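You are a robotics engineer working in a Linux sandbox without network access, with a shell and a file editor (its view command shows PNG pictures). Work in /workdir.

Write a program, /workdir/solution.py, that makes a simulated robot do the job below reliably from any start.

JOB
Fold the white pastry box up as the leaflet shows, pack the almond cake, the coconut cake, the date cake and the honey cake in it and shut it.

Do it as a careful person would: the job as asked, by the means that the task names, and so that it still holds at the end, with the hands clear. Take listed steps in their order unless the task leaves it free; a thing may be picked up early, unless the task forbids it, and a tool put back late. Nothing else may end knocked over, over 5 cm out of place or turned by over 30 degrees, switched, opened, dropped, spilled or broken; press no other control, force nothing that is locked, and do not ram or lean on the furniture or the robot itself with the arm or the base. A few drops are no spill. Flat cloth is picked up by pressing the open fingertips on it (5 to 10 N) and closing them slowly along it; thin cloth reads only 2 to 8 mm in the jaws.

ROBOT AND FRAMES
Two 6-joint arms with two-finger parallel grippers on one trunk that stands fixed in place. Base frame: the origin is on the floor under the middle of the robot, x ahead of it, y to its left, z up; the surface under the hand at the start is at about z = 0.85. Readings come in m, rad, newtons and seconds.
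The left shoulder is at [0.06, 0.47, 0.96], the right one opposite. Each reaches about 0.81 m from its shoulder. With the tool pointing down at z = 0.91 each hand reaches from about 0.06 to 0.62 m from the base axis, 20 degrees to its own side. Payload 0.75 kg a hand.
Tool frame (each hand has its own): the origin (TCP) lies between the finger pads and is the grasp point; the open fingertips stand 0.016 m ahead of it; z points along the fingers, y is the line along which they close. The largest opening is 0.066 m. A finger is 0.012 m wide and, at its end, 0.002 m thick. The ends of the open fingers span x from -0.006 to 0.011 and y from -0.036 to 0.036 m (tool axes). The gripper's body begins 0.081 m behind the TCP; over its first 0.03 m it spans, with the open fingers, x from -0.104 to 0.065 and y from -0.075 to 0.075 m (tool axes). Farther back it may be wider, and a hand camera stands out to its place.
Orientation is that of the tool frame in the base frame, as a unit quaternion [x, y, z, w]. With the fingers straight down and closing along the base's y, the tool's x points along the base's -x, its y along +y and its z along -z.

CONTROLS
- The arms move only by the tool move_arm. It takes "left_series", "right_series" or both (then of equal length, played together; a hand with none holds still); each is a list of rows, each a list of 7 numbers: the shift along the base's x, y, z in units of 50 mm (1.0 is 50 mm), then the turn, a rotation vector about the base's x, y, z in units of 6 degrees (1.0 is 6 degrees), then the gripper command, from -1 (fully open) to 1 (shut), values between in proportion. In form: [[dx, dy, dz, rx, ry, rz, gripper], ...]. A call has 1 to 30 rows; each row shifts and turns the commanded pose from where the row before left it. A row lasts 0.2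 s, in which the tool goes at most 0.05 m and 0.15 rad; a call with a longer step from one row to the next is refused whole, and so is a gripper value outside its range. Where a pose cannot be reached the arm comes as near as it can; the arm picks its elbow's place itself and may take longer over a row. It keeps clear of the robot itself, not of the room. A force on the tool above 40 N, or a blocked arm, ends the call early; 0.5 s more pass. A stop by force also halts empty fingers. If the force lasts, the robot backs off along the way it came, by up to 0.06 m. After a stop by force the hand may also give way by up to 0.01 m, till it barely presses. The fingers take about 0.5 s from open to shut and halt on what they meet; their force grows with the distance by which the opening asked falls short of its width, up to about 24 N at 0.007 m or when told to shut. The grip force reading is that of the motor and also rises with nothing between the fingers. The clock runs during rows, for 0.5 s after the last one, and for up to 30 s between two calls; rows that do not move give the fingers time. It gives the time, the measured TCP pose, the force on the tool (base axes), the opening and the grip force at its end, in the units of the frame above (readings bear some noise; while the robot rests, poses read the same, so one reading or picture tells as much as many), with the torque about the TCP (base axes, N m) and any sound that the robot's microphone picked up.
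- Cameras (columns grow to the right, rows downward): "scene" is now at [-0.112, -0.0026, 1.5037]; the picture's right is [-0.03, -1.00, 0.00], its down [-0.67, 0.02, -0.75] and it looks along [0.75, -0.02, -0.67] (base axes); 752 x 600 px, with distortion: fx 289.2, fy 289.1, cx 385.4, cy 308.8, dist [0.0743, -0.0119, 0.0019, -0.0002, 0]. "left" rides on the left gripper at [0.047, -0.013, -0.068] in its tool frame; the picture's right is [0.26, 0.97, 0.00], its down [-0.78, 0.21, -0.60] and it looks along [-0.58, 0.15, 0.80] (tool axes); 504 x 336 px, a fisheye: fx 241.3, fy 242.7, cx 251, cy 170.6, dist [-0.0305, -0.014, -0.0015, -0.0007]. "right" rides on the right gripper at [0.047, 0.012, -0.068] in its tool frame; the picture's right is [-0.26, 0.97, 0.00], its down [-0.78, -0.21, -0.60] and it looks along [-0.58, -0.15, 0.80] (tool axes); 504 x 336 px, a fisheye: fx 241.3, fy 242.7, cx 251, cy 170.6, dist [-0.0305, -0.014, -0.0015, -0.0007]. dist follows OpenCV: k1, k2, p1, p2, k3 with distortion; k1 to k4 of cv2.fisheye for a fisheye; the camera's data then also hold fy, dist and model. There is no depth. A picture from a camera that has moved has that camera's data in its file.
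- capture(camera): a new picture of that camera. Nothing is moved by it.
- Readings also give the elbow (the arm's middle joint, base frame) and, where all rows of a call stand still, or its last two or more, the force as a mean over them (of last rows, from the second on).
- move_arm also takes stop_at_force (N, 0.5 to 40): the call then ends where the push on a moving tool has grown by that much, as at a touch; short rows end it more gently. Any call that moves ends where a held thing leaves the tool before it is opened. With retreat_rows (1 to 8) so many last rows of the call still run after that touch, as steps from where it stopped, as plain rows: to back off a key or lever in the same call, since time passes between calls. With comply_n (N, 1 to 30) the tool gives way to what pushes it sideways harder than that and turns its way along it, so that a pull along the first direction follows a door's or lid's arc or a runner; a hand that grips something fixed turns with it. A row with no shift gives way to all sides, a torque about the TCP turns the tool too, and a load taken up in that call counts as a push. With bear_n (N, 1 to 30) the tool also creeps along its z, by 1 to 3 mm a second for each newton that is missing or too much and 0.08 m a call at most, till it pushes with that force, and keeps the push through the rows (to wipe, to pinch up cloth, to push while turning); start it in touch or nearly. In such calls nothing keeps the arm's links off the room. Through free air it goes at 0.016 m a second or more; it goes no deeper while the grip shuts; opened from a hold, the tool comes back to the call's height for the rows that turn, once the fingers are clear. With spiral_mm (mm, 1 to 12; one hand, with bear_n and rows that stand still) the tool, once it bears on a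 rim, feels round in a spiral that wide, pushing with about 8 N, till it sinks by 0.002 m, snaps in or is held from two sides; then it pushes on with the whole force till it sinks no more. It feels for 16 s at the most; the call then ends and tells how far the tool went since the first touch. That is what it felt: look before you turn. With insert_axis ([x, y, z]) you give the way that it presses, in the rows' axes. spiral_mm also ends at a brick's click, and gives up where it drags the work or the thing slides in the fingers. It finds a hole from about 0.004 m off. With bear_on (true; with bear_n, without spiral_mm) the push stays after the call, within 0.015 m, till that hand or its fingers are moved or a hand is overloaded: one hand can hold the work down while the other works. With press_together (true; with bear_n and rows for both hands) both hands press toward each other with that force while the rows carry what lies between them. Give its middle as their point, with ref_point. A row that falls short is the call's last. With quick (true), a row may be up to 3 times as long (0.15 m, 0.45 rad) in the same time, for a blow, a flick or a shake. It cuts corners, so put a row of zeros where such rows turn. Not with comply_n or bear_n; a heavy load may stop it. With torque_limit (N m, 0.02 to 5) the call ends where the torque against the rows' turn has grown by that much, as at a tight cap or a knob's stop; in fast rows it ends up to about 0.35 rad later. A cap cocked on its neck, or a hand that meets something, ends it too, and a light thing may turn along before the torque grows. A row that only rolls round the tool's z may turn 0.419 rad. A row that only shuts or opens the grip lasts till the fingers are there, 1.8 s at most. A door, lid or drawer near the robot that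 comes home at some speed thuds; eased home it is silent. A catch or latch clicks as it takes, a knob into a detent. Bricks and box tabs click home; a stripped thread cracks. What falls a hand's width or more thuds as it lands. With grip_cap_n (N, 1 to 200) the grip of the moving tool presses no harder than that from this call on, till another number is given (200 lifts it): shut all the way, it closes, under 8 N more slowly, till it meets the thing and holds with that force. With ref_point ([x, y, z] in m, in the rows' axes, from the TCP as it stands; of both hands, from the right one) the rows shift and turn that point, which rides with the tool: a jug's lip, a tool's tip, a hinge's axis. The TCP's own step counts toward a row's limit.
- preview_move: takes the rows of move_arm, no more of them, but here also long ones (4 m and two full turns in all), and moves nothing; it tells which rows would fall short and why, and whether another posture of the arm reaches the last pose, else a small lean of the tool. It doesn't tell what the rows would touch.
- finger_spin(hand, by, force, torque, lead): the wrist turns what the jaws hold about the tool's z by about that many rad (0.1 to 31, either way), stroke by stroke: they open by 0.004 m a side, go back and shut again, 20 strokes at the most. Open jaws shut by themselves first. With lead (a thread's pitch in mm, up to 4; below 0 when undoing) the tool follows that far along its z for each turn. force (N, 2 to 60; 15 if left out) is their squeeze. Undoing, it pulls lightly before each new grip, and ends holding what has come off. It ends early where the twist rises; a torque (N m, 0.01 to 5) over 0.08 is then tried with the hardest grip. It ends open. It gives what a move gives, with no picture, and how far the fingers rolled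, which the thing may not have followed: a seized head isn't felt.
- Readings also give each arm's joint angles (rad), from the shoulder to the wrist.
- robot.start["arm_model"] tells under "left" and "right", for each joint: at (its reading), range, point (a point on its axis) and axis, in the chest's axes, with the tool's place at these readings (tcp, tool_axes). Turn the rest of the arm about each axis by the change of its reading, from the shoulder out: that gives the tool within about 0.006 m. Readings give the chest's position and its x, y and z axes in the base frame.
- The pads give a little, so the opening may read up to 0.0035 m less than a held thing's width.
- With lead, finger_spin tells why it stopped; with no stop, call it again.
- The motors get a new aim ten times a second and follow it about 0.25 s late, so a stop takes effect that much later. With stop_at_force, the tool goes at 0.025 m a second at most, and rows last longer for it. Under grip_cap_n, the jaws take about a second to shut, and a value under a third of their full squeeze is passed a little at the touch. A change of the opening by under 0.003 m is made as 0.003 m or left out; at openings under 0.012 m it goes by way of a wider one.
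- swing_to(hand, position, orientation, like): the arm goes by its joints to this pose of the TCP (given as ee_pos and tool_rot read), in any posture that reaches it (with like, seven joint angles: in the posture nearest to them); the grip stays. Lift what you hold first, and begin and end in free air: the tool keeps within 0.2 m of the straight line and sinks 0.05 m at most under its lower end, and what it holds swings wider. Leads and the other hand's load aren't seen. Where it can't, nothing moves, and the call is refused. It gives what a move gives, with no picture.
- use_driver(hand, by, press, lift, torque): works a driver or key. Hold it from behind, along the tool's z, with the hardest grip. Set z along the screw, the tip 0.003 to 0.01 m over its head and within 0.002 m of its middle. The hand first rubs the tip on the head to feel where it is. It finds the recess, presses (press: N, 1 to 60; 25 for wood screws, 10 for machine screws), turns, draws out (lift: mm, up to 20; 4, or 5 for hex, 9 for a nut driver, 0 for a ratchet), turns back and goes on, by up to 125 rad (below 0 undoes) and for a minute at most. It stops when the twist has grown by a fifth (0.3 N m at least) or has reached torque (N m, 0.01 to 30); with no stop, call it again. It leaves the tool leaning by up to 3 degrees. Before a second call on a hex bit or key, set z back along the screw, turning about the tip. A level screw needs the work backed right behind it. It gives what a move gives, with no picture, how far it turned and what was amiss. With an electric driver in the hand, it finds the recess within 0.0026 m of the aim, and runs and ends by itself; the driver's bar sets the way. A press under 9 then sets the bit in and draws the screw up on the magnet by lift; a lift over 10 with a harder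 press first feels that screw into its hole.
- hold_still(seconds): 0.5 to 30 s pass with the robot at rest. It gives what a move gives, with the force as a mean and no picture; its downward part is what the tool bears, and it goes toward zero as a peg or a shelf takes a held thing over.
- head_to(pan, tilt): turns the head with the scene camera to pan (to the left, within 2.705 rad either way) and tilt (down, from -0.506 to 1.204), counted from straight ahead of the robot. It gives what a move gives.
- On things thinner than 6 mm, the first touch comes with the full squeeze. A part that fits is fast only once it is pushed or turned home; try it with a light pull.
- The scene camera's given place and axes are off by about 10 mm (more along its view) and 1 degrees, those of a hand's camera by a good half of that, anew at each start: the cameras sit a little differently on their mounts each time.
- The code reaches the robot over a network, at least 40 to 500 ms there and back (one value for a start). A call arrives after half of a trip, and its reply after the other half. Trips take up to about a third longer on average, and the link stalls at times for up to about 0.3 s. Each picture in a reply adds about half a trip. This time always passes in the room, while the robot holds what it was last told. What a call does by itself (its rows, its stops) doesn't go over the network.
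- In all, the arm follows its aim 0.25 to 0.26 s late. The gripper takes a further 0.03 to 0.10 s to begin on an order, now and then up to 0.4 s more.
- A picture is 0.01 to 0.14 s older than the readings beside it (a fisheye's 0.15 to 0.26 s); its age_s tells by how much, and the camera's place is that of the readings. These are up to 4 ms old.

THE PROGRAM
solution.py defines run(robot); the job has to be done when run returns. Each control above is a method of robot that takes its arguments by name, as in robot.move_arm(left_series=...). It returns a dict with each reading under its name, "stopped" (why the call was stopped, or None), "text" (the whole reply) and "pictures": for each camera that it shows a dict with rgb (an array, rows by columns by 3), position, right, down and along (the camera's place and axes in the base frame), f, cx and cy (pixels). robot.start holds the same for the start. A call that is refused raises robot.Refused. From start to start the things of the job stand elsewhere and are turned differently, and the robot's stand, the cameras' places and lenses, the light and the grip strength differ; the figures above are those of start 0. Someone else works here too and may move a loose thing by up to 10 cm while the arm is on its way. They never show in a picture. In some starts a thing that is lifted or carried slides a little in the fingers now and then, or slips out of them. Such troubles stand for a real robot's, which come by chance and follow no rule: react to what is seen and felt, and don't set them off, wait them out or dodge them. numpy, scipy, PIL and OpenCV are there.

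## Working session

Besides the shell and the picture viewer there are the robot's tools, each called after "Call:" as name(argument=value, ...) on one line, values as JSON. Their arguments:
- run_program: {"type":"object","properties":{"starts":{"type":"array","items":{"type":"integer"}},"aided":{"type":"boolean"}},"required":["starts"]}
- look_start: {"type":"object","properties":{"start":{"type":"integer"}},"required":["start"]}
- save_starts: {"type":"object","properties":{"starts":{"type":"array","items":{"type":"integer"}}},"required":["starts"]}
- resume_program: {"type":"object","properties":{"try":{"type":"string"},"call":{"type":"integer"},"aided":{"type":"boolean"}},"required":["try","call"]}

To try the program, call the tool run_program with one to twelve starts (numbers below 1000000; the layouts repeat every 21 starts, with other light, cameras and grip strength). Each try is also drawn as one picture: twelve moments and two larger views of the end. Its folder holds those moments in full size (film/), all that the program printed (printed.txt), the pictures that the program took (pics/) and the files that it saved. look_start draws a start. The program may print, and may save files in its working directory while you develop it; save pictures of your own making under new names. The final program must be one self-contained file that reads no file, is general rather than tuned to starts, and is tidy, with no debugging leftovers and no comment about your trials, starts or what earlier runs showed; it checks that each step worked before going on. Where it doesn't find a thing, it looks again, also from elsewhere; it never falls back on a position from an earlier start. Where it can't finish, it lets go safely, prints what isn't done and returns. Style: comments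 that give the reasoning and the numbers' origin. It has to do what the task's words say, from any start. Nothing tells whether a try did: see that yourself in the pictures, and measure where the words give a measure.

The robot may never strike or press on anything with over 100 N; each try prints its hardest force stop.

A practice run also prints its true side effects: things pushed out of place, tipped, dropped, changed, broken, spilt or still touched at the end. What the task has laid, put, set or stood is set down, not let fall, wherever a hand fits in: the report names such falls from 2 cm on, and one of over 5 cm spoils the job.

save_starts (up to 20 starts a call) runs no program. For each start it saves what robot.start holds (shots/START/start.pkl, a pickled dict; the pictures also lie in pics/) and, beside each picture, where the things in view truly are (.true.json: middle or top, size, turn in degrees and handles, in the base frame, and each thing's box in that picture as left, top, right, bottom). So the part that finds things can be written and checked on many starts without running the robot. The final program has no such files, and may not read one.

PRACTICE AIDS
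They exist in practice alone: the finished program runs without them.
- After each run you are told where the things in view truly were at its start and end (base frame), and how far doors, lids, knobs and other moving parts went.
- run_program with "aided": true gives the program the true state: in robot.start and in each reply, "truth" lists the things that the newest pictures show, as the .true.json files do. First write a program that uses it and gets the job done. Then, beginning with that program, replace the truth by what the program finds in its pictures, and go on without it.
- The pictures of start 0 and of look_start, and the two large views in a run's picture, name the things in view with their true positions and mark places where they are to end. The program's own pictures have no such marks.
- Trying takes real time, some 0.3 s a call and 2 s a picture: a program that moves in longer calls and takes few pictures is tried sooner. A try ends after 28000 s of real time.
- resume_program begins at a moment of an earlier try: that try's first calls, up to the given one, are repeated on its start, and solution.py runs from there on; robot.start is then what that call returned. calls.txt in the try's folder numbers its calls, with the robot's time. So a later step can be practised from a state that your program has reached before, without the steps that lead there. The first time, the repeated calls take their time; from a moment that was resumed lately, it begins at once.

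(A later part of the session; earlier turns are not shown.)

```bash
cd /workdir && wc -l dev/p[0-9]_*.py && grep -n "CAKE_SEEN" dev/p*.py && grep -n "def " dev/p9_job.py
```

```text
   182 dev/p1_geom.py
   247 dev/p2_box.py
   194 dev/p3_belief.py
   206 dev/p4_motion.py
   131 dev/p5_find.py
   294 dev/p6_bench.py
   284 dev/p7_tray.py
   266 dev/p8_lid.py
   251 dev/p9_job.py
  2055 total
dev/p9_job.py:7:CAKE_SEEN = 0.42      # a cake scores 0.45 to 0.9, the salver's glare and engraving under 0.4
dev/p9_job.py:78:                if found.score < CAKE_SEEN:
dev/p9_job.py:107:        if seen.score > 0.75 * CAKE_SEEN:
18:def clearance(box, start, end):
24:def distance(spots, others):
29:def holding(T, foot):
38:    def __init__(self, robot):
43:    def in_box_axes(self, places):
47:    def off_box(self, places):
51:    def foot(self, place):
56:    def on_floor(self, spot):
59:    def free_slot(self):
65:    def loose_cakes(self, misses):
68:        def allowed(places):
85:    def spin_for(self, put, cake, others):
88:        def merit(spin):
95:    def take_cake(self, h, cake, put, spin=0):
99:        def grip(place, spin):
119:    def holds(self, h, cake):
122:    def over_wall(self, put):
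128:    def put_cake(self, h, cake, put, via=()):
148:    def finger_room(self, T, gap):
154:    def grip_in_box(self, cake, slot):
167:    def recover(self, cake, slot):
170:        def allowed(places):
190:    def watch_box(self):
195:    def pack(self):
223:    def return_salver(self):
231:    def let_go(self):
238:def run(robot):
```

```bash
cd /workdir && cat dev/p9_job.py
```

```text
# ---------------------------------------------------------------- the cakes, and the whole job

# A zigzag leaves room for the fingers before and behind each cake, and for the wings and the tuck.
SLOTS = np.array([(-0.043, -0.019), (-0.017, 0.03), (0.017, -0.019), (0.043, 0.03)])
CAKE_SEEN = 0.42      # a cake scores 0.45 to 0.9, the salver's glare and engraving under 0.4
FALLEN_SEEN = 0.55    # in the box a cake scores 0.65 or more, a corner with its shadows up to 0.42
VIEWS = [(0, 0, 0.1), (0, 0, 0.19), (0, 0.12, 0.15), (0.08, -0.04, 0.15), (-0.08, -0.04, 0.15)]    # x, y from the salver; radius
WAIST = 0.01          # the domed cakes are widest so high above their foot
LIFT = 0.035          # a cake that is carried so high clears the others
SPARE = 0.018         # by so much the jaws are wider than a cake as they come down round it
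FLOOR_MIDDLE, FLOOR_HALF = np.array([0, 0.003]), np.array([0.08, 0.069])    # within ears and inner wall
# A finger's outer corners, from its pad's plane: at its end, and where it passes the box's rim.
FINGER_CORNERS = np.array([(-0.001, 0.002, 0.016), (0.009, 0.002, 0.016), (-0.014, 0.018, -0.021), (0.016, 0.018, -0.021)])


def clearance(box, start, end):
    """The gap between the shut box, standing square at `box`, and the salver on a straight way."""
    way = np.linspace(start, end, 20)
    return np.linalg.norm(np.maximum(np.abs(way - box) - (HALF_V, HALF_U) - CARD, 0), axis=1).min() - SALVER_R


def distance(spots, others):
    """How far each spot is from the nearest of the others."""
    return np.linalg.norm(spots[..., None, :] - np.reshape(others, (-1, 2)), axis=-1).min(-1, initial=1.0)


def holding(T, foot):
    """The pose, turned as T, that holds a cake standing at `foot`. The fingers reach 6 mm past its
    waist: a dome that is taken higher up squirts out."""
    return pose(T[:3, :3], foot + WAIST * Z - T[:3, :3] @ (TIP - 0.006 * Z))


class Job(Lid):
    """Packs the cakes and tidies up."""

    def __init__(self, robot):
        super().__init__(robot)
        self.wanted = ["round"] * 3 + ["date"]    # almond, coconut and honey cake are round
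        self.packed = []                          # the cakes' places, in box axes

    def in_box_axes(self, places):
        B = self.belief.box()
        return (places - B[:2, 3]) @ B[:2, :2]

    def off_box(self, places):
        """How far places lie outside the box."""
        return (np.abs(self.in_box_axes(places)) - (HALF_U, HALF_V)).max(-1)

    def foot(self, place):
        """Where a cake at this place stands: the salver's dish is as high as the box's floor."""
        raised = self.off_box(place) < 0 or np.linalg.norm(place - self.salver) < SALVER_R
        return np.r_[place, TABLE + CARD * raised]

    def on_floor(self, spot):
        return apply(self.belief.box(), (*spot, CARD))

    def free_slot(self):
        """The next slot; if a fallen cake is in the way of all, the roomiest place."""
        free = SLOTS[distance(SLOTS, self.packed) > 0.048]
        spots = np.mgrid[-0.046:0.047:0.004, -0.022:0.027:0.004].reshape(2, -1).T
        return free[0] if len(free) else spots[distance(spots, self.packed).argmax()]

    def loose_cakes(self, misses):
        """Cakes that are still to be packed, the clearest first: on the salver, or else round about it.
        After each miss the search begins with another view, in case a glare was taken for a cake."""
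        def allowed(places):
            return (self.off_box(places) > 0) & (distance(places, [cake.place for cake in cakes]) > 0.035)

        cakes = []
        for k in range(len(VIEWS)):
            *shift, radius = VIEWS[(misses + k) % len(VIEWS)]
            place = self.salver + shift
            view = self.view_table(place, 0.04 + radius)
            for _ in self.wanted:
                found = find_cake(*view, place, radius, self.wanted, allowed)
                if found.score < CAKE_SEEN:
                    break
                cakes.append(found)
            if cakes:
                return cakes
        raise Trouble("a cake is not to be seen")

    def spin_for(self, put, cake, others):
        """The least turn of the hand from `put` that suits the cake and keeps the fingers off the other
        cakes and the box."""
        def merit(spin):
            fingers = cake.place + np.outer((1, -1), turn(spin * Z)[:2] @ put[:3, 1]) * (cake.width + SPARE) / 2
            room = min(0, *distance(fingers, [other.place for other in others]) - 0.036, *self.off_box(fingers) - 0.02)
            return room - 0.003 * abs(spin)

        return max(wrap(2 * (cake.closings() - np.arctan2(put[1, 1], put[0, 1]))) / 2, key=merit)

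    def take_cake(self, h, cake, put, spin=0):
        """Grip a cake with the hand leaning as in `put`, so that it will stand level there."""
        hands = self.hands

        def grip(place, spin):
            return holding(pose(turn(spin * Z)) @ put, self.foot(place))

        # A last look from the posture of the grip takes out the arm's errors, and shows if it was moved.
        above = up(grip(cake.place, 0), 0.09)
        hands.go(h, Step(above, OPEN), up(grip(cake.place, spin) @ pose(p=-0.054 * Z), 0.015), rest=2, free=True)
        photo = hands.photo(h)
        seen = find_cake(photo, self.belief.camera(h, photo.pic), cake.place, 0.018, [cake.kind])
        if seen.score > 0.75 * CAKE_SEEN:
            T = grip(seen.place, spin)
            hands.go(h, Step(up(T, 0.033), cake.width + SPARE), up(T, 0.014), T, rest=1)
            if hands.stray(h)[2] < 0.007:    # else a finger stands on something
                hands.go(h, Step(T, 0.0), rest=5, grip_cap_n=3.5)    # cake keeps a dent from 7 N on
                if self.holds(h, cake):
                    return True
                hands.go(h, Step(T, cake.width + SPARE), T)
            hands.go(h, up(T, 0.06))
        hands.go(h, above)
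        return False

    def holds(self, h, cake):
        return cake.width - 0.015 < self.hands.opening(h) < cake.width + 0.008

    def over_wall(self, put):
        """A cake's way into the box: above the rim only to cross it, and there over bare floor."""
        v = max((0.03, -0.02), key=lambda v: distance(np.array([0.05, v]), self.packed))
        return [up(holding(put, self.on_floor((u, v))), lift)
                for u, lift in ((0.125, WALL + 0.013), (0.052, WALL + 0.013), (0.048, WALL + 0.013), (0.045, LIFT))]

    def put_cake(self, h, cake, put, via=()):
        """Carry the cake and stand it on the floor. Tells whether it stayed in the hand."""
        hands, T = self.hands, self.hands.aim(h)
        put = up(put, hands.stray(h)[2])
        for way in ([up(T, 0.015), up(T, LIFT), *via, up(put, LIFT), up(put, 0.025)], [up(put, 0.008), put]):
            stopped = hands.go(h, *way, rest=1, carrying=True)
            if stopped:    # give the slow jaws time to show whether it is gone
                hands.go(h, hands.tool(h), rest=6)
            if not self.holds(h, cake):
                break
            if stopped:
                hands.go(h, up(hands.tool(h), 0.03), up(put, WALL + 0.02), way[-1], rest=1)
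            hands.trim(h)
        held = self.holds(h, cake)
        hands.trim(h, Z)
        hands.go(h, Step(hands.aim(h), max(hands.opening(h) + 0.011, cake.width + 0.005)), rest=1)
        hands.go(h, up(hands.aim(h), 0.02), self.risen(h, 0.085), up(put, 0.08))
        hands.untrim(h)
        return held

    def finger_room(self, T, gap):
        """How far fingers that are open so wide stay from the box's walls and the packed cakes."""
        corners = np.vstack([(FINGER_CORNERS + gap / 2 * Y) * (1, side, 1) for side in (1, -1)])
        spots = apply(inverse(self.belief.box()) @ T, corners)[:, :2]
        return min((FLOOR_HALF - np.abs(spots - FLOOR_MIDDLE)).min(), distance(spots[corners[:, 2] > 0], self.packed).min() - 0.02)

    def grip_in_box(self, cake, slot):
        """The left hand's pose at the slot, turned so that the fingers have most room there and round
        a cake that lies in the box. None where they do not fit in."""
        start, arm = self.foot(cake.place), self.hands.arm[L]
        grips = [(-0.006, None)]    # the light box gives way by that much to a finger's slanting back
        for yaw in cake.closings():
            with contextlib.suppress(Trouble):
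                put = arm.leaned(holding(hand_at(start, -Z, turn(yaw * Z) @ X), start))
                put = arm.leaned(holding(put, self.on_floor(slot)))
                room = min(self.finger_room(holding(put, start), cake.width + SPARE), self.finger_room(put, cake.width))
                grips.append((room - 0.02 * (1 + put[2, 2]), put))    # and the less lean the better
        return max(grips, key=itemgetter(0))[1]

    def recover(self, cake, slot):
        """If a cake that slipped lies in the box, take it up again and stand it in its slot; the left
        hand reaches there without much lean. Gives its place in the box, or None."""
        def allowed(places):
            spots = self.in_box_axes(places)
            return (np.abs(spots - FLOOR_MIDDLE) < FLOOR_HALF - 0.008).all(-1) & (distance(spots, self.packed) > 0.025)

        hands = self.hands
        hands.go(R, self.at((0.2, -0.03, 0.12), tilted(-25, 0), -X - Y))
        for tries_left in (3, 2, 1, 0):
            # With the camera straight over the floor, the walls hide none of it.
            hands.go(L, Step(self.at((-0.02, 0, 0.1), tilted(20, 0), -Y), OPEN), rest=2, free=True)
            self.belief.doubt(0.004, 2, 1)
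            cake = find_cake(*self.look(L), self.belief.box()[:2, 3], 0.1, [cake.kind], allowed)
            if cake.score < FALLEN_SEEN:
                return None
            put = self.grip_in_box(cake, slot) if tries_left else None
            if put is None:
                print("A cake slipped into the box and stays where it fell: the fingers do not get hold of it there.")
                return self.in_box_axes(cake.place)
            if self.take_cake(L, cake, put) and self.put_cake(L, cake, put):
                return slot

    def watch_box(self):
        """Take the left hand to a place beside the box from which its camera sees into it."""
        self.hands.go(L, self.risen(L, 0.1), Step(self.at((-0.19, -0.06, 0.12), tilted(20, 5)), OPEN),
                      rest=2, free=True, grip_cap_n=200)

    def pack(self):
        hands = self.hands
        box = np.array([self.packing_x(), self.y])
        while box[1] < 0.13 and clearance(box, self.salver, self.salver - self.slid) < 0:
            box[1] += 0.005    # leave room for the salver to go back
        self.place(*box)
        self.watch_box()
        self.see_salver()
        misses = 0
        while self.wanted:
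            cake, *others = self.loose_cakes(misses)
            self.belief.doubt(0.002, 1, 1)
            self.look(L)
            slot = self.free_slot()
            put = hands.arm[R].leaned(holding(self.at((0, 0, 0), tilted(-27, 0), -Y), self.on_floor(slot)))
            if not self.take_cake(R, cake, put, self.spin_for(put, cake, others)):
                slot = None
            elif not self.put_cake(R, cake, put, self.over_wall(put)):
                slot = self.recover(cake, slot)
                self.watch_box()
            misses = misses + 1 if slot is None else 0
            if misses > 6:
                raise Trouble("a cake does not stay in the fingers")
            if slot is not None:
                self.packed.append(slot)
                self.wanted.remove(cake.kind)
        hands.go(R, Step(self.at((0.1, -0.05, 0.11), tilted(-25, 10)), 0.0), grip_cap_n=200)

    def return_salver(self):
        """Undo the slide that made room, as far as the box allows."""
        if np.linalg.norm(self.slid) > 0.02:
            goal = self.see_salver() - self.slid
            while clearance(self.belief.box()[:2, 3], self.salver, goal) < 0.004 and goal[1] > self.salver[1]:
                goal[1] -= 0.003
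            self.slide_salver(goal)

    def let_go(self):
        """Ease off, open the jaws and take both hands up and away."""
        hands = self.hands
        hands.move({h: [Step(hands.tool(h), min(OPEN, hands.opening(h) + 0.012)), hands.tool(h), up(hands.tool(h), 0.05),
                        self.risen(h, 0.2)] for h in HANDS}, grip_cap_n=200)


def run(robot):
    job = Job(robot)
    steps = [("find the box and the salver", job.survey), ("make room on the table", job.make_room),
             ("fold the tray", job.fold_tray), ("fold the lid", job.fold_lid), ("pack the cakes", job.pack),
             ("shut the box", job.shut), ("slide the salver back", job.return_salver), ("take the hands away", job.let_go)]
    for k, (_, step) in enumerate(steps):
        try:
            step()
        except (Trouble, robot.Refused) as reason:
            print(f"Stopped: {reason}. Not done: {'; '.join(name for name, _ in steps[k:])}.")
            with contextlib.suppress(Trouble, robot.Refused):
                job.let_go()
            return
    print("The box is folded, packed and shut.")
```

```bash
cd /workdir && cat dev/p4_motion.py && cat dev/p5_find.py
```

```text
# ---------------------------------------------------------------- moving the hands

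OPEN = 0.066 * JAW
REACH = 0.58    # shoulder to wrist. The arm is straight at 0.606; near that it cannot feel force.


class Trouble(Exception):
    """A step cannot be done or did not work."""


def hand_at(tip, z, y):
    """The tool pose with the fingertips' middle at `tip`, fingers along z, closing along about y."""
    z = unit(z)
    x = unit(np.cross(y, z))
    R = np.array([x, np.cross(z, x), z]).T
    return pose(R, np.asarray(tip, float) - R @ TIP)


def difference(A, B):
    """The shift and turn that lead from pose B to pose A."""
    return np.r_[A[:3, 3] - B[:3, 3], rotvec(A[:3, :3] @ B[:3, :3].T)]


class Step:
    """A true pose of the tool, the jaws' opening, and the force to press with there."""

    def __init__(self, T, gap=None, push=(0, 0, 0)):
        self.T, self.gap, self.push = T, gap, np.array(push, float)


class Arm:
    """Turns true poses into rows, with a lead that makes up for sag and friction."""

    def __init__(self, h, belief):
        self.h, self.belief, self.chain = h, belief, belief.chain[h]
        self.gap, self.way, self.bias = OPEN, np.zeros(6), np.zeros(3)
        self.rebase(1, 0.002)

    def rebase(self, share, doubt):
        """Take the pose that the robot commands as the measured one plus a share of the sag."""
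        q = self.belief.q[self.h]
        self.sent = self.chain.forward(q + share * self.chain.sag(q))[0]
        self.doubt, self.last = doubt, None

    def leaned(self, T):
        """The pose, leant about the line between the fingertips as far as the arm's reach asks."""
        rest, points, _ = self.chain.zero
        wrist = apply(inverse(rest), points[4])
        if np.linalg.norm(apply(T, wrist) - points[1]) <= REACH + 1e-4:
            return T
        # It rolls on the fingertips' corner, which lies 4.8 mm from their middle.
        leans = [T @ about(TIP - side * 0.0048 * X, Y, side * angle) for angle in np.arange(1, 50) * DEG for side in (1, -1)]
        reaches = np.array([np.linalg.norm(apply(lean, wrist) - points[1]) for lean in leans])
        if reaches.min() > 0.598:
            raise Trouble(f"the {self.h} hand does not reach {np.round(T[:3, 3], 2)}")
        return leans[np.argmax(reaches <= max(REACH, reaches.min() + 0.001))]

    def line(self, goals, stride, swing):
        """Steps on straight lines through the goals, one for each row."""
        steps, last = [], self.last or Step(self.belief.tool(self.h), self.gap)
        for goal in goals:
            goal = goal if isinstance(goal, Step) else Step(goal)
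            goal = Step(self.leaned(goal.T), last.gap if goal.gap is None else goal.gap, goal.push)
            d = difference(goal.T, last.T)
            n = max(1, int(np.ceil(max(np.linalg.norm(d[:3]) / stride, np.linalg.norm(d[3:]) / swing) - 1e-6)))
            steps += [Step(blend(last.T, goal.T, t), goal.gap, last.push + t * (goal.push - last.push))
                      for t in np.arange(1, n + 1) / n]
            last = goal
        return steps

    def joints(self, steps):
        """True joint angles along the steps, followed on from the present posture."""
        q, out = self.belief.q[self.h] + self.belief.error(self.h), []
        for step in steps:
            q, left = self.chain.solve(step.T, q)
            if left > 0.002:
                raise Trouble(f"the {self.h} hand does not reach {np.round(step.T[:3, 3], 2)}")
            out.append(q)
        return out

    def rows(self, steps, joints):
        """The rows for the steps, and the step that each row belongs to."""
        rows, owners, error = [], [], self.belief.error(self.h)
        reached = self.belief.q[self.h] if self.last is None else self.wanted
        for k, (step, q) in enumerate(zip(steps, joints)):
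            q = q - error
            q = q + self.chain.forward(q)[1][:3].T @ step.push / STIFFNESS
            self.way = np.clip(self.way + (q - reached) / (0.1 * DEG), -1, 1)
            reached = q
            goal = pose(p=self.bias) @ self.chain.forward(q + self.chain.sag(q) + FRICTION * self.way)[0]
            d = difference(goal, self.sent)
            n = int(max(np.linalg.norm(d[:3]) / 0.049, np.linalg.norm(d[3:]) / 0.147)) + 1
            rows += [np.r_[d[:3] / 0.05 / n, d[3:] / (6 * DEG) / n, max(-1, 1 - 2 * step.gap / OPEN)].tolist()] * n
            owners += [k] * n
            self.sent = goal
        self.last, self.wanted, self.gap = steps[-1], reached, steps[-1].gap
        return rows, owners

    def learn(self):
        """In free air, what the hand misses by beyond its scatter of 1 mm is an error in `sent`."""
        miss = difference(self.chain.forward(self.belief.q[self.h])[0], self.chain.forward(self.wanted)[0])
        variance = self.doubt**2 + 0.0004**2
        gain = variance / (variance + 0.001**2)
        self.sent = pose(turn(gain * miss[3:]) @ self.sent[:3, :3], self.sent[:3, 3] + gain * miss[:3])
        self.doubt = np.sqrt((1 - gain) * variance)


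class Hands:
    """Moves the hands to true poses (as the belief has them) and takes the pictures."""

    def __init__(self, robot):
        self.robot = robot
        self.belief = Belief(robot.start)
        self.note(robot.start)
        self.settled, self.clicks, self.holding = True, 0, {}
        self.arm = {h: Arm(h, self.belief) for h in HANDS}

    def note(self, reply):
        self.reply = reply
        for h in HANDS:
            self.belief.read(h, read_pose(reply, h), np.array(reply[h + "_joint angles"])[[0, 1, 3, 4, 5, 6]])
        return reply

    def tool(self, h):
        return self.belief.tool(h)

    def tip(self, h):
        return apply(self.tool(h), TIP)

    def aim(self, h):
        return self.tool(h) if self.arm[h].last is None else self.arm[h].last.T

    def stray(self, h):
        """How far the fingertips are from where they were last aimed."""
        return self.tip(h) - apply(self.aim(h), TIP)

    def force(self, h):
        return np.array(self.reply.get(h + "_mean force", self.reply[h + "_ft_force"]))

    def opening(self, h):
        return self.reply[h + "_opening"] * JAW

    def trim(self, h, axes=(1, 1, 0)):
        """Under load the hand strays from its aim: lead the next rows by most of that."""
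        self.arm[h].bias = self.arm[h].bias - 0.8 * np.array(axes) * self.stray(h)

    def untrim(self, h):
        self.arm[h].bias = np.zeros(3)

    def photo(self, name):
        if not self.settled:    # a picture is up to 0.26 s old, and the arm follows 0.25 s late
            self.note(self.robot.hold_still(seconds=0.5))
            self.settled = True
        pic = self.robot.capture(camera=name)["pictures"][name]
        if name in HANDS:    # the hand may have crept since its last reading
            self.belief.read(name, given_pose(pic) @ inverse(self.belief.given_mount[name]), self.belief.q[name])
        return Photo(pic)

    def move(self, goals, stride=0.038, swing=0.12, rest=0, free=False, carrying=False, **options):
        """Go through the goals ({hand: poses or steps}); `free` says that the hands end in free air.
        Gives the reason of a stop, or None."""
        for h in goals:
            self.holding.pop(h, None)
        steps = {h: self.arm[h].line(goals[h], stride, swing) for h in goals}
        for _ in range(3):
            for h, hold in self.holding.items():
                if self.arm[h].last is None or not np.allclose(self.arm[h].last.push, hold.push):
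                    steps[h] = self.arm[h].line([hold], stride, swing)
            stopped, steps = self.play(steps, rest, options)
            holders = [h for h in self.holding if stopped and h + " hand" in stopped]
            for h in holders:
                self.holding[h].push *= 0.8
            # Card that bends away between the jaws is taken for a dropped thing. That, and a
            # holding hand's overload, are no reason to leave the working hand halfway.
            if not (holders or stopped and "left the tool" in stopped and not carrying):
                break
        self.settled = rest >= 2 and not stopped
        for h in goals:
            if free and not stopped:
                self.arm[h].learn()
        return stopped

    def play(self, steps, rest, options):
        """Send the steps. Gives the reason of a stop and the steps that it left undone."""
        joints = {h: self.arm[h].joints(steps[h]) for h in steps}
        series, owners = {}, {}
        for h in steps:
            series[h], owners[h] = self.arm[h].rows(steps[h], joints[h])
        n = max(map(len, series.values())) + rest
        for h in series:
            series[h] += [[0.0] * 6 + series[h][-1][6:]] * (n - len(series[h]))
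        for i in range(0, n, 30):
            reply = self.note(self.robot.move_arm(**{h + "_series": series[h][i:i + 30] for h in series}, **options))
            self.clicks += str(reply.get("heard")).count("click")
            if reply["stopped"]:
                row = re.search(r"row (\d+)", reply["stopped"])
                row = i + int(row[1]) - 1 if row else i
                for h in HANDS:
                    self.arm[h].rebase(0.7, 0.006)    # a stop sets the command anew
                return reply["stopped"], {h: steps[h][owners[h][min(row, len(owners[h]) - 1)]:] for h in steps}
        return None, {}

    def go(self, h, *goals, **options):
        return self.move({h: goals}, **options)


# ---------------------------------------------------------------- finding things anywhere on the table

SALVER_R, SALVER_H = 0.093, 0.006
CAKE_TOP, CAKE_FOOT = 0.02, 0.008    # the cakes' shoulders and lower edges, above the table


def on_plane(eye, points, height):
    """Where the rays from the eye through the points meet a level plane."""
    return (eye + (points - eye) * ((height - eye[2]) / (points[:, 2] - eye[2]))[:, None])[:, :2]


def circle(radius, n):
    around = np.linspace(0, 2 * np.pi, n, endpoint=False)
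    outward = np.c_[np.cos(around), np.sin(around)]
    return radius * outward, outward


class Plan:
    """The edges in a picture, laid onto a level plane, so that outlines can be slid over them.

    An edge's direction is kept as a doubled angle: the salver shines, so it and the white
    things may be lighter or darker than what lies next to them."""

    def __init__(self, photo, camera, height, middle=(0.45, 0.03), half=(0.42, 0.62), cell=0.004):
        self.cell = cell
        self.xs, self.ys = (np.arange(m - h, m + h, cell) for m, h in zip(middle, half))
        self.rgb, clear = (plan_view(photo.pic, camera, pose(p=height * Z), self.xs, self.ys, image)
                           for image in (cv2.GaussianBlur(photo.pic["rgb"], (0, 0), 0.7), 1 - photo.blind))
        self.light = cv2.GaussianBlur(np.log(self.rgb.astype(np.float32) + 20), (0, 0), 0.8)
        dy, dx = np.gradient(self.light, axis=(0, 1))
        doubled = np.dstack([(dx * dx - dy * dy).mean(2), 2 * (dx * dy).mean(2)])
        # Faint edges count nearly as much as strong ones: white card lies on a pale table.
        self.clear = clear > 0.9
        self.edges = doubled / (np.linalg.norm(doubled, axis=2, keepdims=True) + 0.025**2) * self.clear[..., None]

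    def slide(self, points, normals):
        """For each place, how well an outline around it lies on edges (1 at best)."""
        cells = np.rint(points / self.cell).astype(int)
        low, high = np.minimum(cells.min(0), 0), np.maximum(cells.max(0), 0)
        shape = np.zeros((*(high - low + 1)[::-1], 2), np.float32)
        nx, ny = normals.T
        np.add.at(shape, tuple((cells - low).T[::-1]), np.c_[nx * nx - ny * ny, 2 * nx * ny] / len(points))
        padded = np.pad(self.edges, ((-low[1], high[1]), (-low[0], high[0]), (0, 0)))
        return cv2.GaussianBlur(cv2.matchTemplate(padded, shape, cv2.TM_CCORR), (0, 0), 0.7)

    def best(self, score):
        j, i = np.unravel_index(score.argmax(), score.shape)
        return score[j, i], self.xs[i], self.ys[j]


def find_box(photo, camera, angles, near, yaws):
    """Score, x, y and yaw of the box with these flap angles. `near` only sets the perspective."""
    plan, eye, found = Plan(photo, camera, TABLE + CARD), camera[:3, 3], []
    poses, cut = panel_poses(angles), MARK_KIND == CUT
    T = np.array([poses[name] for name in NAMES])[MARK_PANEL[cut]]
    points = np.einsum("nij,nj->ni", T[:, :3, :3], MARK_PLACE[cut]) + T[:, :3, 3]
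    further = points + 0.002 * np.einsum("nij,nj->ni", T[:, :3, :3], np.cross(Z, MARK_OUT[cut]))
    for yaw in yaws:
        B = pose(turn(yaw * Z), (*near, TABLE))
        seen = ~hidden(poses, apply(inverse(B), eye), points, MARK_PANEL[cut])
        a, b = (on_plane(eye, apply(B, p[seen]), TABLE + CARD) for p in (points, further))
        found.append((*plan.best(plan.slide(a - near, unit(b - a)[:, ::-1] * (1, -1))), yaw))
    return max(found)


def find_salver(photo, camera, near=(0.45, 0.03), half=(0.42, 0.62)):
    plan = Plan(Photo(photo.pic, 0.25), camera, TABLE + SALVER_H, near, half, 0.003)
    score, x, y = plan.best(plan.slide(*circle(SALVER_R, 150)))
    return score, np.array([x, y])


class Cake:
    """A cake as one picture shows it. `yaw` is that of the date cake's long axis, else None."""

    def __init__(self, score, place, yaw):
        self.score, self.place, self.yaw = score, place, yaw
        self.kind, self.width = ("round", 0.046) if yaw is None else ("date", 0.036)

    def closings(self):
        """The ways to close the jaws on it: on the date cake by a pair of faces or its short diagonal."""
        return np.arange(0, 180, 10) * DEG if self.yaw is None else (self.yaw + np.array([56, 90, 124]) * DEG) % np.pi

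    def outline(self):
        if self.yaw is None:
            return circle(0.022, 48)
        corners = np.array([(0.027, 0), (0, 0.018), (-0.027, 0), (0, -0.018)]) @ turn(self.yaw * Z)[:2, :2].T
        sides = np.roll(corners, -1, 0) - corners
        return (np.vstack([corners + t * sides for t in np.linspace(0.1, 0.9, 12)]),
                np.tile(unit(sides)[:, ::-1] * (1, -1), (12, 1)))

    def best(self, plan, eye, allowed, low):
        """The cake of this shape that fits best, with its outline at height `low` toward the eye."""
        points, normals = self.outline()
        height = np.where(normals @ (self.place - eye[:2]) < 0, low, CAKE_TOP)
        seen = on_plane(eye, np.c_[self.place + points, TABLE + height], TABLE + CAKE_TOP)
        score, *place = plan.best(plan.slide(seen - self.place, normals) * allowed)
        # Of so many rhombs one always fits a little, so they are given a handicap.
        return Cake(score - 0.12 * (self.kind == "date"), np.array(place), self.yaw)


def find_cake(photo, camera, near, radius, kinds, allowed=None):
    """The likeliest cake of these kinds ("round", "date") within `radius` of a place.
    `allowed` tells for an array of places where it may be."""
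    plan = Plan(Photo(photo.pic, 0.2), camera, TABLE + CAKE_TOP, near, (radius + 0.04,) * 2, 0.002)
    eye, places = camera[:3, 3], np.dstack(np.meshgrid(plan.xs, plan.ys))
    free = (np.linalg.norm(places - near, axis=2) < radius) & (allowed(places) if allowed else True)
    # By the light, the date cake's flat top stands out or its whole body.
    shapes = [(None, CAKE_FOOT)] * ("round" in kinds)
    shapes += [(yaw * DEG, low) for yaw in range(0, 180, 5) for low in (CAKE_FOOT, CAKE_TOP)] * ("date" in kinds)
    for _ in range(2):    # the second time in the perspective of the cake's own place
        cake = max((Cake(0, near, yaw).best(plan, eye, free, low) for yaw, low in shapes), key=attrgetter("score"))
        near, free = cake.place, free & (np.linalg.norm(places - cake.place, axis=2) < 0.012)
    # The domed cakes are widest 14 mm above the table; the date cake's top is at 22 mm.
    place, height = (cake.place, 0.014) if cake.kind == "round" else (cake.best(plan, eye, free, CAKE_TOP).place, 0.022)
    return Cake(cake.score, on_plane(eye, np.r_[place, TABLE + CAKE_TOP][None], TABLE + height)[0], cake.yaw)


def find_table_edge(photo, camera):
    """Score, x at y = 0 and slope of the table's near edge, where its top turns to its darker face."""
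    plan = Plan(photo, camera, TABLE, (0.25, 0.1), (0.12, 0.35), 0.002)
    rise = np.clip(10 * np.gradient(plan.light.mean(2), axis=1), 0, 1)
    rows, found = np.arange(len(plan.ys))[:, None], []
    for slope in np.arange(-0.14, 0.14, 0.005):
        columns = np.arange(len(plan.xs)) + (slope * plan.ys / plan.cell)[:, None]
        score = map_coordinates(rise, np.broadcast_arrays(rows, columns), order=1).mean(0)
        found.append((score.max(), slope, score))
    most, slope, score = max(found, key=lambda f: f[0])
    top = np.flatnonzero((score > 0.6 * most) & (score >= np.roll(score, 1)) & (score >= np.roll(score, -1)))[-1]
    return score[top], plan.xs[top], slope
```

```bash
cd /workdir && cat dev/w8.py dev/mk.sh && sed -n '/pack/,$p' runs/072_start85/out.txt | cut -c1-220 | head -120
```

```text
import glob
def work(robot):
    job = restore(robot, sorted(glob.glob(f"/workdir/runs/0[56]*_start{start_number()}/at_*_pack.pkl"))[-1], Job); job.packed = []
    try:
        job.pack(); job.view_table(job.belief.box()[:2, 3]); note("DONE"); print("DONE")
    finally:
        job.let_go()
#!/bin/bash
cd /workdir; cat dev/p[0-9]_*.py dev/dbg.py "$@" > solution.py; python3 -m py_compile solution.py; date
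== pack call 165
[166 320s] take_wall:1206 L -87,-15,80 off -1,0,-1 F -5,-2,-1 op 34.9 R 150,-29,91 off 0,1,1 F -4,3,-1 op 0.0 |   
  (167) see left 0.72 0.0s err 3,3,0
[168 322s] take_wall:1210 L -87,-14,24 off 0,1,-2 F 1,1,2 op 1.9 | box=273,29,-91  
[169 324s] carry_wall:1225 L -89,-16,25 off -3,-1,-1 F -5,-4,3 op 1.9 | box=325,32,-89  
[170 326s] leave_wall:1219 L -87,-14,84 off 0,1,-2 F 0,-1,-3 op 34.9 | box=326,32,-89  
  (171) see left 0.72 0.1s err 3,0,-1 lw 95/91
[172 328s] watch_box:1996 L -189,-59,121 off 1,1,1 F 4,3,1 op 68.1 |   
[173 331s] view_table:1095 R 367,-19,153 off 0,-1,3 F -1,0,-3 op 68.2 |   
  salver 0.72 cake err 0,0
[175 332s] view_table:1095 R 366,-11,140 off 0,2,0 F -1,0,2 op 68.2 |   
  (176) cake 0.83  almo err 8,2
  (176) cake 0.72 10 date err 3,0 yaw 9.0
  (176) cake 0.74  hone err 5,2
  (176) cake 0.72  coco err 5,4
  (177) see left 0.72 0.1s err 1,-1,0 lw 94/91
[178 340s] take_cake:1908 R 352,103,70 off 2,1,-1 F 0,1,2 op 68.2 |   
  (179) cake 0.73  almo err 6,-1
[180 342s] take_cake:1913 R 325,101,10 off -4,0,2 F 0,0,6 op 63.9 |   
[181 345s] take_cake:1915 R 325,100,7 off -3,-1,0 F 0,1,3 op 38.3 | alm=424,-297,864  
[182 349s] put_cake:1937 R -46,-23,31 off 0,-4,-1 F 6,-3,0 op 39.1 | alm=301,72,892  
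[183 351s] put_cake:1937 R -50,-21,10 off -4,-2,3 F 0,-1,1 op 39.1 | alm=303,76,872  
[184 352s] put_cake:1947 R -46,-20,5 off -1,-1,-2 F -2,2,2 op 50.6 | alm=303,76,863  
[185 353s] put_cake:1948 R -45,-21,81 off 1,-2,-6 F -2,1,-3 op 50.6 |   
[186 357s] view_table:1095 R 367,-14,140 off 0,-1,0 F -1,4,1 op 68.1 |   
  (187) cake 0.71 10 date err 3,0 yaw 9.0
  (187) cake 0.72  hone err 5,2
  (187) cake 0.70  coco err 6,4
  (188) see left 0.73 0.1s err 0,-1,0
[189 365s] take_cake:1908 R 410,31,71 off -2,-1,0 F 1,4,0 op 68.1 |   
  (190) cake 0.68 5 date err 6,1 yaw 9.0
[191 367s] take_cake:1913 R 391,53,8 off -3,1,1 F 1,0,5 op 54.6 | cak=367,-306,853  
[192 371s] take_cake:1915 R 388,52,8 off -6,0,1 F -1,0,6 op 29.6 | cak=368,-307,853 coc=358,-249,864 dat=373,-361,863 hon=310,-317,863  
[193 375s] put_cake:1937 R -18,26,30 off 1,-4,-3 F 5,-4,0 op 29.1 | dat=350,43,890  
[194 376s] put_cake:1937 R -24,31,10 off -4,1,2 F 0,1,2 op 29.1 | dat=354,48,870  
[195 378s] put_cake:1947 R -20,28,2 off 0,-2,-6 F -5,3,2 op 40.5 | dat=354,48,862  
[196 379s] put_cake:1948 R -22,28,84 off -2,-2,-5 F 0,-1,-4 op 40.6 | box=325,32,-89 dat=353,48,862  
[197 383s] view_table:1095 R 366,-13,141 off 0,0,1 F -1,5,1 op 68.2 |   
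  (198) cake 0.73  hone err 4,3
  (198) cake 0.71  coco err 6,3
  (199) see left 0.73 0.1s err 1,-1,0
[200 387s] take_cake:1908 R 367,-17,69 off 0,1,-1 F 0,0,2 op 68.2 | hon=379,-301,863  
  (201) cake 0.37  coco err -46,-43
[202 389s] take_cake:1913 R 318,-18,8 off -1,1,0 F 1,0,5 op 65.1 | hon=392,-297,863  
[203 396s] take_cake:1915 R 317,-18,8 off -2,1,0 F 2,-1,7 op 60.0 |   
[204 398s] take_cake:1918 R 317,-18,8 off -2,1,0 F 0,-1,1 op 64.5 | cak=370,-307,853 coc=360,-249,864 hon=393,-297,863  
[205 399s] take_cake:1919 R 317,-19,66 off -2,0,-1 F -1,0,-3 op 64.5 |   
[206 400s] take_cake:1920 R 341,-16,96 off -1,1,-1 F -1,0,-3 op 64.5 |   
[207 404s] view_table:1095 R 381,-45,229 off -2,0,-1 F 1,-4,-3 op 68.2 |   
  (208) cake 0.83  hone err 5,3
  (208) cake 0.68  coco err 5,4
  (209) see left 0.75 0.0s err 1,-1,0
[210 408s] take_cake:1908 R 345,67,72 off -2,1,1 F -1,1,2 op 68.2 |   
  (211) cake 0.62  hone err 5,-2
[212 410s] take_cake:1913 R 326,66,9 off -2,-1,2 F -1,1,2 op 65.2 |   
[213 413s] take_cake:1915 R 326,65,8 off -2,-2,0 F 1,1,2 op 38.7 | hon=390,-297,863  
[214 417s] put_cake:1937 R 16,-21,30 off 2,-2,-3 F 4,-3,1 op 38.7 | hon=302,10,889  
[215 418s] put_cake:1937 R 12,-19,9 off -2,0,2 F 0,1,1 op 38.7 | hon=304,15,869  
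[216 419s] put_cake:1947 R 13,-19,6 off -1,0,-2 F -3,2,4 op 50.8 | alm=303,75,863 hon=304,15,862  
[217 420s] put_cake:1948 R 15,-20,84 off 0,-1,-4 F 1,0,-4 op 51.1 | box=324,31,-90 alm=302,75,863 dat=352,47,862 hon=302,14,862  
[218 424s] view_table:1095 R 366,-13,142 off 0,1,2 F -1,5,1 op 68.2 |   
  (219) cake 0.70  coco err 6,3
  (220) see left 0.77 0.0s err 0,-1,1
[221 429s] take_cake:1908 R 300,36,70 off 2,0,0 F -1,1,2 op 68.2 |   
  (222) cake 0.62  coco err 6,0
[223 430s] take_cake:1913 R 274,35,8 off -3,-2,0 F -1,1,3 op 65.2 |   
[224 434s] take_cake:1915 R 273,35,7 off -3,-2,0 F 0,1,2 op 39.5 | coc=358,-248,864  
[225 437s] put_cake:1937 R 39,29,33 off -1,-1,1 F -1,2,2 op 39.5 | coc=351,-15,893  
[226 438s] put_cake:1937 R 40,28,8 off 0,-2,1 F -1,0,2 op 39.5 | coc=349,-15,868  
[227 439s] put_cake:1947 R 41,27,4 off 1,-3,-3 F 5,-4,1 op 50.8 | coc=349,-15,863 rbe=86  
[228 440s] put_cake:1948 R 38,29,87 off -2,-1,-1 F 1,0,-3 op 50.8 | li=21  
[229 444s] pack:2025 R 99,-52,109 off -1,-2,-1 F -5,4,0 op 0.0 |   
== shut call 229
[230 446s] view_lid:1627 L -110,40,206 off 0,0,-4 F -3,-3,-2 op 68.1 |   
  (231) see left 0.66 0.1s err 1,-1,1 rbe 89/86
[232 450s] lower_lid:1735 R 19,-80,21 off -1,1,1 F 4,-3,1 op 0.0 L -21,194,105 off -1,-3,-3 F -5,-8,-3 op 68.1 | box=327,32,-89 alm=304,75,863 coc=352,-14,863 dat=355,48,862 hon=305,15,862  
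[233 454s] lower_lid:1737 L -21,-60,102 off -1,1,-1 F 6,4,1 op 68.2 R 22,-75,21 off 2,6,1 F 1,-2,-1 op 0.0 | box=329,34,-86 alm=303,76,863 coc=356,-11,863 dat=355,51,862 hon=307,15,862 li=64  
[234 458s] lower_lid:1740 R 32,91,21 off 2,2,-1 F -5,7,0 op 0.0 | box=321,35,-88 alm=297,78,863 ba=90 coc=348,-11,863 dat=349,51,862 hon=299,18,862 li=63 rbe=90  
[235 459s] lower_lid:1742 L -20,-52,93 off 0,-2,-1 F -6,-5,0 op 44.3 | box=319,35,-88 alm=294,79,863 coc=345,-11,863 dat=346,51,862 hon=296,18,862 li=66 tu=67  
[236 461s] lower_lid:1743 L -23,-43,81 off -3,3,0 F 4,-1,2 op 33.3 R 32,86,21 off 2,-3,-1 F -3,8,-1 op 0.0 | box=322,39,-92 alm=299,84,863 coc=345,-9,863 dat=349,53,862 hon=297,22,862 li=70 tu=113  
[237 463s] lower_lid:1745 L -24,-47,60 off -4,4,-1 F -5,-4,2 op 33.9 | box=322,39,-93 coc=344,-9,863 dat=350,54,862 hon=297,23,862 li=80 tu=112  
[238 464s] lower_lid:1747 L -23,-52,58 off -3,0,-1 F -5,-4,1 op 31.8 R 32,103,24 off 2,-1,2 F 4,-6,0 op 0.0 | box=322,39,-92 alm=298,84,863 dat=349,53,862 hon=296,23,862 li=84 tu=100  
[239 466s] lower_lid:1748 L -22,-57,51 off -2,2,-2 F -5,-3,1 op 41.2 | ba=89 li=93 tu=87  
[240 468s] lower_lid:1750 L -22,-58,101 off -2,1,-2 F -2,-1,-3 op 41.2 R 150,116,90 off 0,2,-2 F -3,5,-1 op 0.0 |   
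[241 472s] view_shut:1760 L -41,-100,120 off -1,0,0 F 5,2,0 op 68.1 | rbe=89  
  (242) see left 0.66 0.3s err 1,-4,1
  ajar 0.0
== return_salver call 242
DONE
[243 474s] let_go:2038 L -34,-100,198 off -2,0,-2 F -1,0,-3 op 68.1 R 150,121,198 off -1,1,-2 F -1,0,-3 op 12.4 |   
```

```bash
cd /workdir && cat dev/dbg.py | head -150
```

```text
import pickle, os, sys, time
LOG = []
OUT = open('out.txt', 'w')
FAKE = os.getcwd() == "/tmp"
ALIAS = {"front wall": "front", "wall top": "top", "inner wall": "inner", "back wall": "back", "lid flap": "tuck", "left lid wing": "left wing", "right lid wing": "right wing"}
def things(reply):
    return {ALIAS.get(n, n): t for t in reply.get("truth", []) for n in [t["name"].replace("white pastry box ", "")]}
def short(n): return ''.join(w[0] for w in n.split()) if ' ' in n else n[:2]
SHOWN = {}
def brief(reply):
    t = things(reply); b = t.get("white pastry box"); now = {}
    if b: now["box"] = f"{round(b['centre'][0] * 1000)},{round(b['centre'][1] * 1000)},{b['yaw']:.0f}" + (f"/t{b['tilt']}" if b['tilt'] else "")
    for n, v in sorted(t.items()):
        if "now" in v: now[short(n)] = f"{v['now']:.0f}".replace("-0", "0")
        elif "cake" in n or "salver" in n: now[n[:3]] = ",".join(str(round(c * 1000)) for c in v["centre"]) + (f"/t{v['tilt']}" if v.get('tilt', 0) > 4 else "")
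    s = " ".join(f"{k}={v}" for k, v in now.items() if SHOWN.get(k, "0") != v); SHOWN.update(now)
    return s
class Spy:
    def __init__(self, robot):
        self.robot, self.start, self.n, self.Refused = robot, robot.start, 0, robot.Refused
    def __getattr__(self, name):
        def call(**kw):
            r = getattr(self.robot, name)(**kw)
            self.n += 1
            LOG.append((self.n, name, kw, {k: v for k, v in r.items() if k != "pictures"}))
            return r
        return call
def vec(v, n=0): return ",".join(f"{x:.{n}f}".replace("-0", "0") if abs(x) < 0.5 * 10**-n else f"{x:.{n}f}" for x in v)
def note(*a): print(*a, file=OUT, flush=True)
def caller():
    f = sys._getframe(2); names = []
    while f and f.f_code.co_name not in ("work", "run", "stage"):
        if f.f_code.co_name not in ("go", "move", "play", "_look", "_play", "<listcomp>"): names.append(f"{f.f_code.co_name}:{f.f_lineno}" if not names else f.f_code.co_name)
        f = f.f_back
    return names[0] if names else "?"
def flatten(o):
    if type(o).__module__ not in ("builtins", "numpy") and type(o).__name__ in globals() and hasattr(o, "__dict__"):
        return ("OBJ", type(o).__name__, {k: flatten(v) for k, v in o.__dict__.items() if k != "robot"})
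    if type(o) is dict: return {k: flatten(v) for k, v in o.items() if k != "pictures"}
    if type(o) is list: return [flatten(v) for v in o]
    return o
def inflate(o):
    if type(o) is tuple and len(o) == 3 and isinstance(o[0], str) and o[0] == "OBJ":
        c = globals()[o[1]]; x = c.__new__(c); x.__dict__.update({k: inflate(v) for k, v in o[2].items()}); return x
    if type(o) is dict: return {k: inflate(v) for k, v in o.items()}
    if type(o) is list: return [inflate(v) for v in o]
    return o
def save(job, name):
    n = job.hands.robot.n
    pickle.dump((n, flatten(job)), open(f"at_{n}_{name}.pkl", "wb")); note(f"== {name} call {n}")
def restore(robot, path, cls):
    n, job = pickle.load(open(path, "rb"))
    job = inflate(job); job.__class__ = cls; H = job.hands; H.robot = robot; robot.n = n; job.belief = H.belief
    if not hasattr(job.belief, 'loose'): job.belief.loose = np.ones(len(FLAPS), bool)
    for h in HANDS: H.arm[h].belief, H.arm[h].chain = H.belief, H.belief.chain[h]
    if FAKE: robot.robot.cmd = {h: H.arm[h].sent for h in HANDS}
    return job
def start_number():
    return int(os.environ.get("START") or os.getcwd().split("start")[-1].split("_")[0])

_real_play = Hands.play
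def _play(self, steps, rest, options):
    if FAKE:
        tr = {h: [Step(self.aim(h), self.arm[h].gap)] + steps.get(h, []) for h in HANDS}
        n = max(map(len, tr.values())); pick = lambda h, i: tr[h][min(i, len(tr[h]) - 1)]
        d, i = min((clear.between(pick("left", i).T, pick("left", i).gap, pick("right", i).T, pick("right", i).gap), i) for i in range(1, n))
        if d[0] < 0.02: print(f"call {self.robot.n + 1} {caller()}: row {i}/{n - 1} hands {d[0] * 1000:.0f} mm L {d[1]} R {d[2]}")
        for h in steps:
            m = max(np.arccos(min(1, -s.T[2, 2])) / DEG for s in steps[h]); LEANS[caller().split(":")[0], h] = max(m, LEANS.get((caller().split(":")[0], h), 0))
    aims = {h: steps[h][-1].T for h in steps}
    out = _real_play(self, steps, rest, options)
    B = inverse(self.belief.box()); s = f"[{self.robot.n} {self.reply['time']:.0f}s] {caller()}"
    for h in steps:
        tip = apply(B, self.tip(h))
        s += f" {h[0].upper()} {vec(tip * 1000)} off {vec((tip - apply(B @ aims[h], TIP)) * 1000)} F {vec(B[:3, :3] @ self.force(h))} op {self.opening(h) * 1000:.1f}"
    note(s, "|", brief(self.reply), self.reply.get("heard") or "", ("STOP " + out[0][8:75]) if out[0] else "")
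    return out
Hands.play = _play
LEANS = {}
if FAKE:
    sys.path.insert(0, "/workdir/dev"); import clear

CHEAT = False
_real_see = Belief.see
def _see(self, name, photo, guesses=({},)):
    if FAKE:
        self.assume_angles(guesses[0]); self.P[self.BOX, self.BOX] = np.eye(3) * 1e-6
        return 0.9
    n = LOG[-1][0] if LOG else 0; before = (self.x.copy(), self.P.copy()); t0 = time.process_time()
    pickle.dump((flatten(self), name, guesses, LOG[-1][3].get("truth") if LOG else None), open(f"see_{n}.pkl", "wb"))
    share = _real_see(self, name, photo, guesses)
    t = things(LOG[-1][3]) if LOG else {}; b = t.get("white pastry box"); s = ""
    if b: s = "err " + vec(np.r_[(self.x[self.BOX][:2] - b["centre"][:2]) * 1000, wrap(self.x[self.BOX][2] - b["yaw"] * DEG) / DEG])
    else: s = "box " + vec(self.x[self.BOX] * (1000, 1000, 1 / DEG))
    for f in FLAPS:
        e = self.angle(f) / DEG
        if f in t:
            if abs(e - t[f]["now"]) > 3: s += f" {short(f)} {e:.0f}/{t[f]['now']:.0f}"
            if CHEAT and share >= SEEN and abs(e - t[f]["now"]) > (25 if f in ("top", "inner") else 14): self.assume_angles({f: (t[f]["now"], 3)}); s += "!!"
        elif not t and any(f in g for g in guesses): s += f" {short(f)} {e:.0f}"
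    note(f"  ({n}) see {name} {share:.2f} {time.process_time() - t0:.1f}s {s}")
    return share
Belief.see = _see

def stage(cls, *names):
    for name in names:
        def wrapped(self, *a, _f=getattr(cls, name), _n=name, **k):
            if not FAKE: save(self, "_".join([_n] + [x for x in a if isinstance(x, str)]))
            return _f(self, *a, **k)
        setattr(cls, name, wrapped)
if FAKE:
    _real_opening = Hands.opening
    def _opening(self, h):
        f = sys._getframe(1).f_code.co_name
        if f == "fold_ear": return 0.006
        if f in ("take_wall", "crease_front", "raise_lid", "bend_tuck"): return 0.002
        if f == "holds": return 0.04
        return _real_opening(self, h)
    Hands.opening = _opening
    fit_mount = lambda photo, mount, *a: mount
    _real_salver = find_salver
    def find_salver(photo, camera, *a):
        job = sys._getframe(1).f_locals["self"]
        return (0.9, job.salver) if hasattr(job, "salver") else _real_salver(photo, camera)
    def find_cake(photo, camera, near, radius, kinds, allowed=None):
        job = sys._getframe(1).f_locals["self"]
        if radius < 0.03: return Cake(0.9, near, None)
        yaw = float(os.environ.get("YAW", 37 * start_number())); a = (yaw + 90 * len(kinds)) * DEG
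        return Cake(0.9, job.salver + 0.059 * np.array([np.cos(a), np.sin(a)]), None if len(kinds) > 1 else yaw * DEG)
    Lid.view_shut = lambda self, f=Lid.view_shut: 0 * f(self)
    _real_press = Tray.press_tabs
    def _press(self, a): _real_press(self, a); self.hands.clicks = 2
    Tray.press_tabs = _press
if not FAKE:
    _find_cake, _find_salver = find_cake, find_salver
    def nearest(place, word):
        c = [(np.linalg.norm(place - t["centre"][:2]), n, t) for n, t in (things(LOG[-1][3]) if LOG else {}).items() if n.endswith(word)]
        if not c: return vec(place * 1000)
        _, n, t = min(c, key=lambda v: v[0]); return f"{n[:4]} err {vec((place - t['centre'][:2]) * 1000)}" + (f" yaw {t['yaw']}" if n[:4] == "date" else "")
    def find_cake(photo, camera, *a):
        c = _find_cake(photo, camera, *a); pickle.dump((camera, a[:3]), open(f"cake_{LOG[-1][0]}.pkl", "wb"))
        note(f"  ({LOG[-1][0]}) cake {c.score:.2f} {'' if c.yaw is None else round(c.yaw / DEG)} {nearest(c.place, ' cake')}"); return c
    def find_salver(photo, camera, *a):
        s, p = _find_salver(photo, camera, *a); note(f"  salver {s:.2f} {nearest(p, 'salver')}"); return s, p
    _view_shut = Lid.view_shut
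    def view_shut(self):
        a = _view_shut(self); note(f"  ajar {a:.1f}"); return a
    Lid.view_shut = view_shut
```

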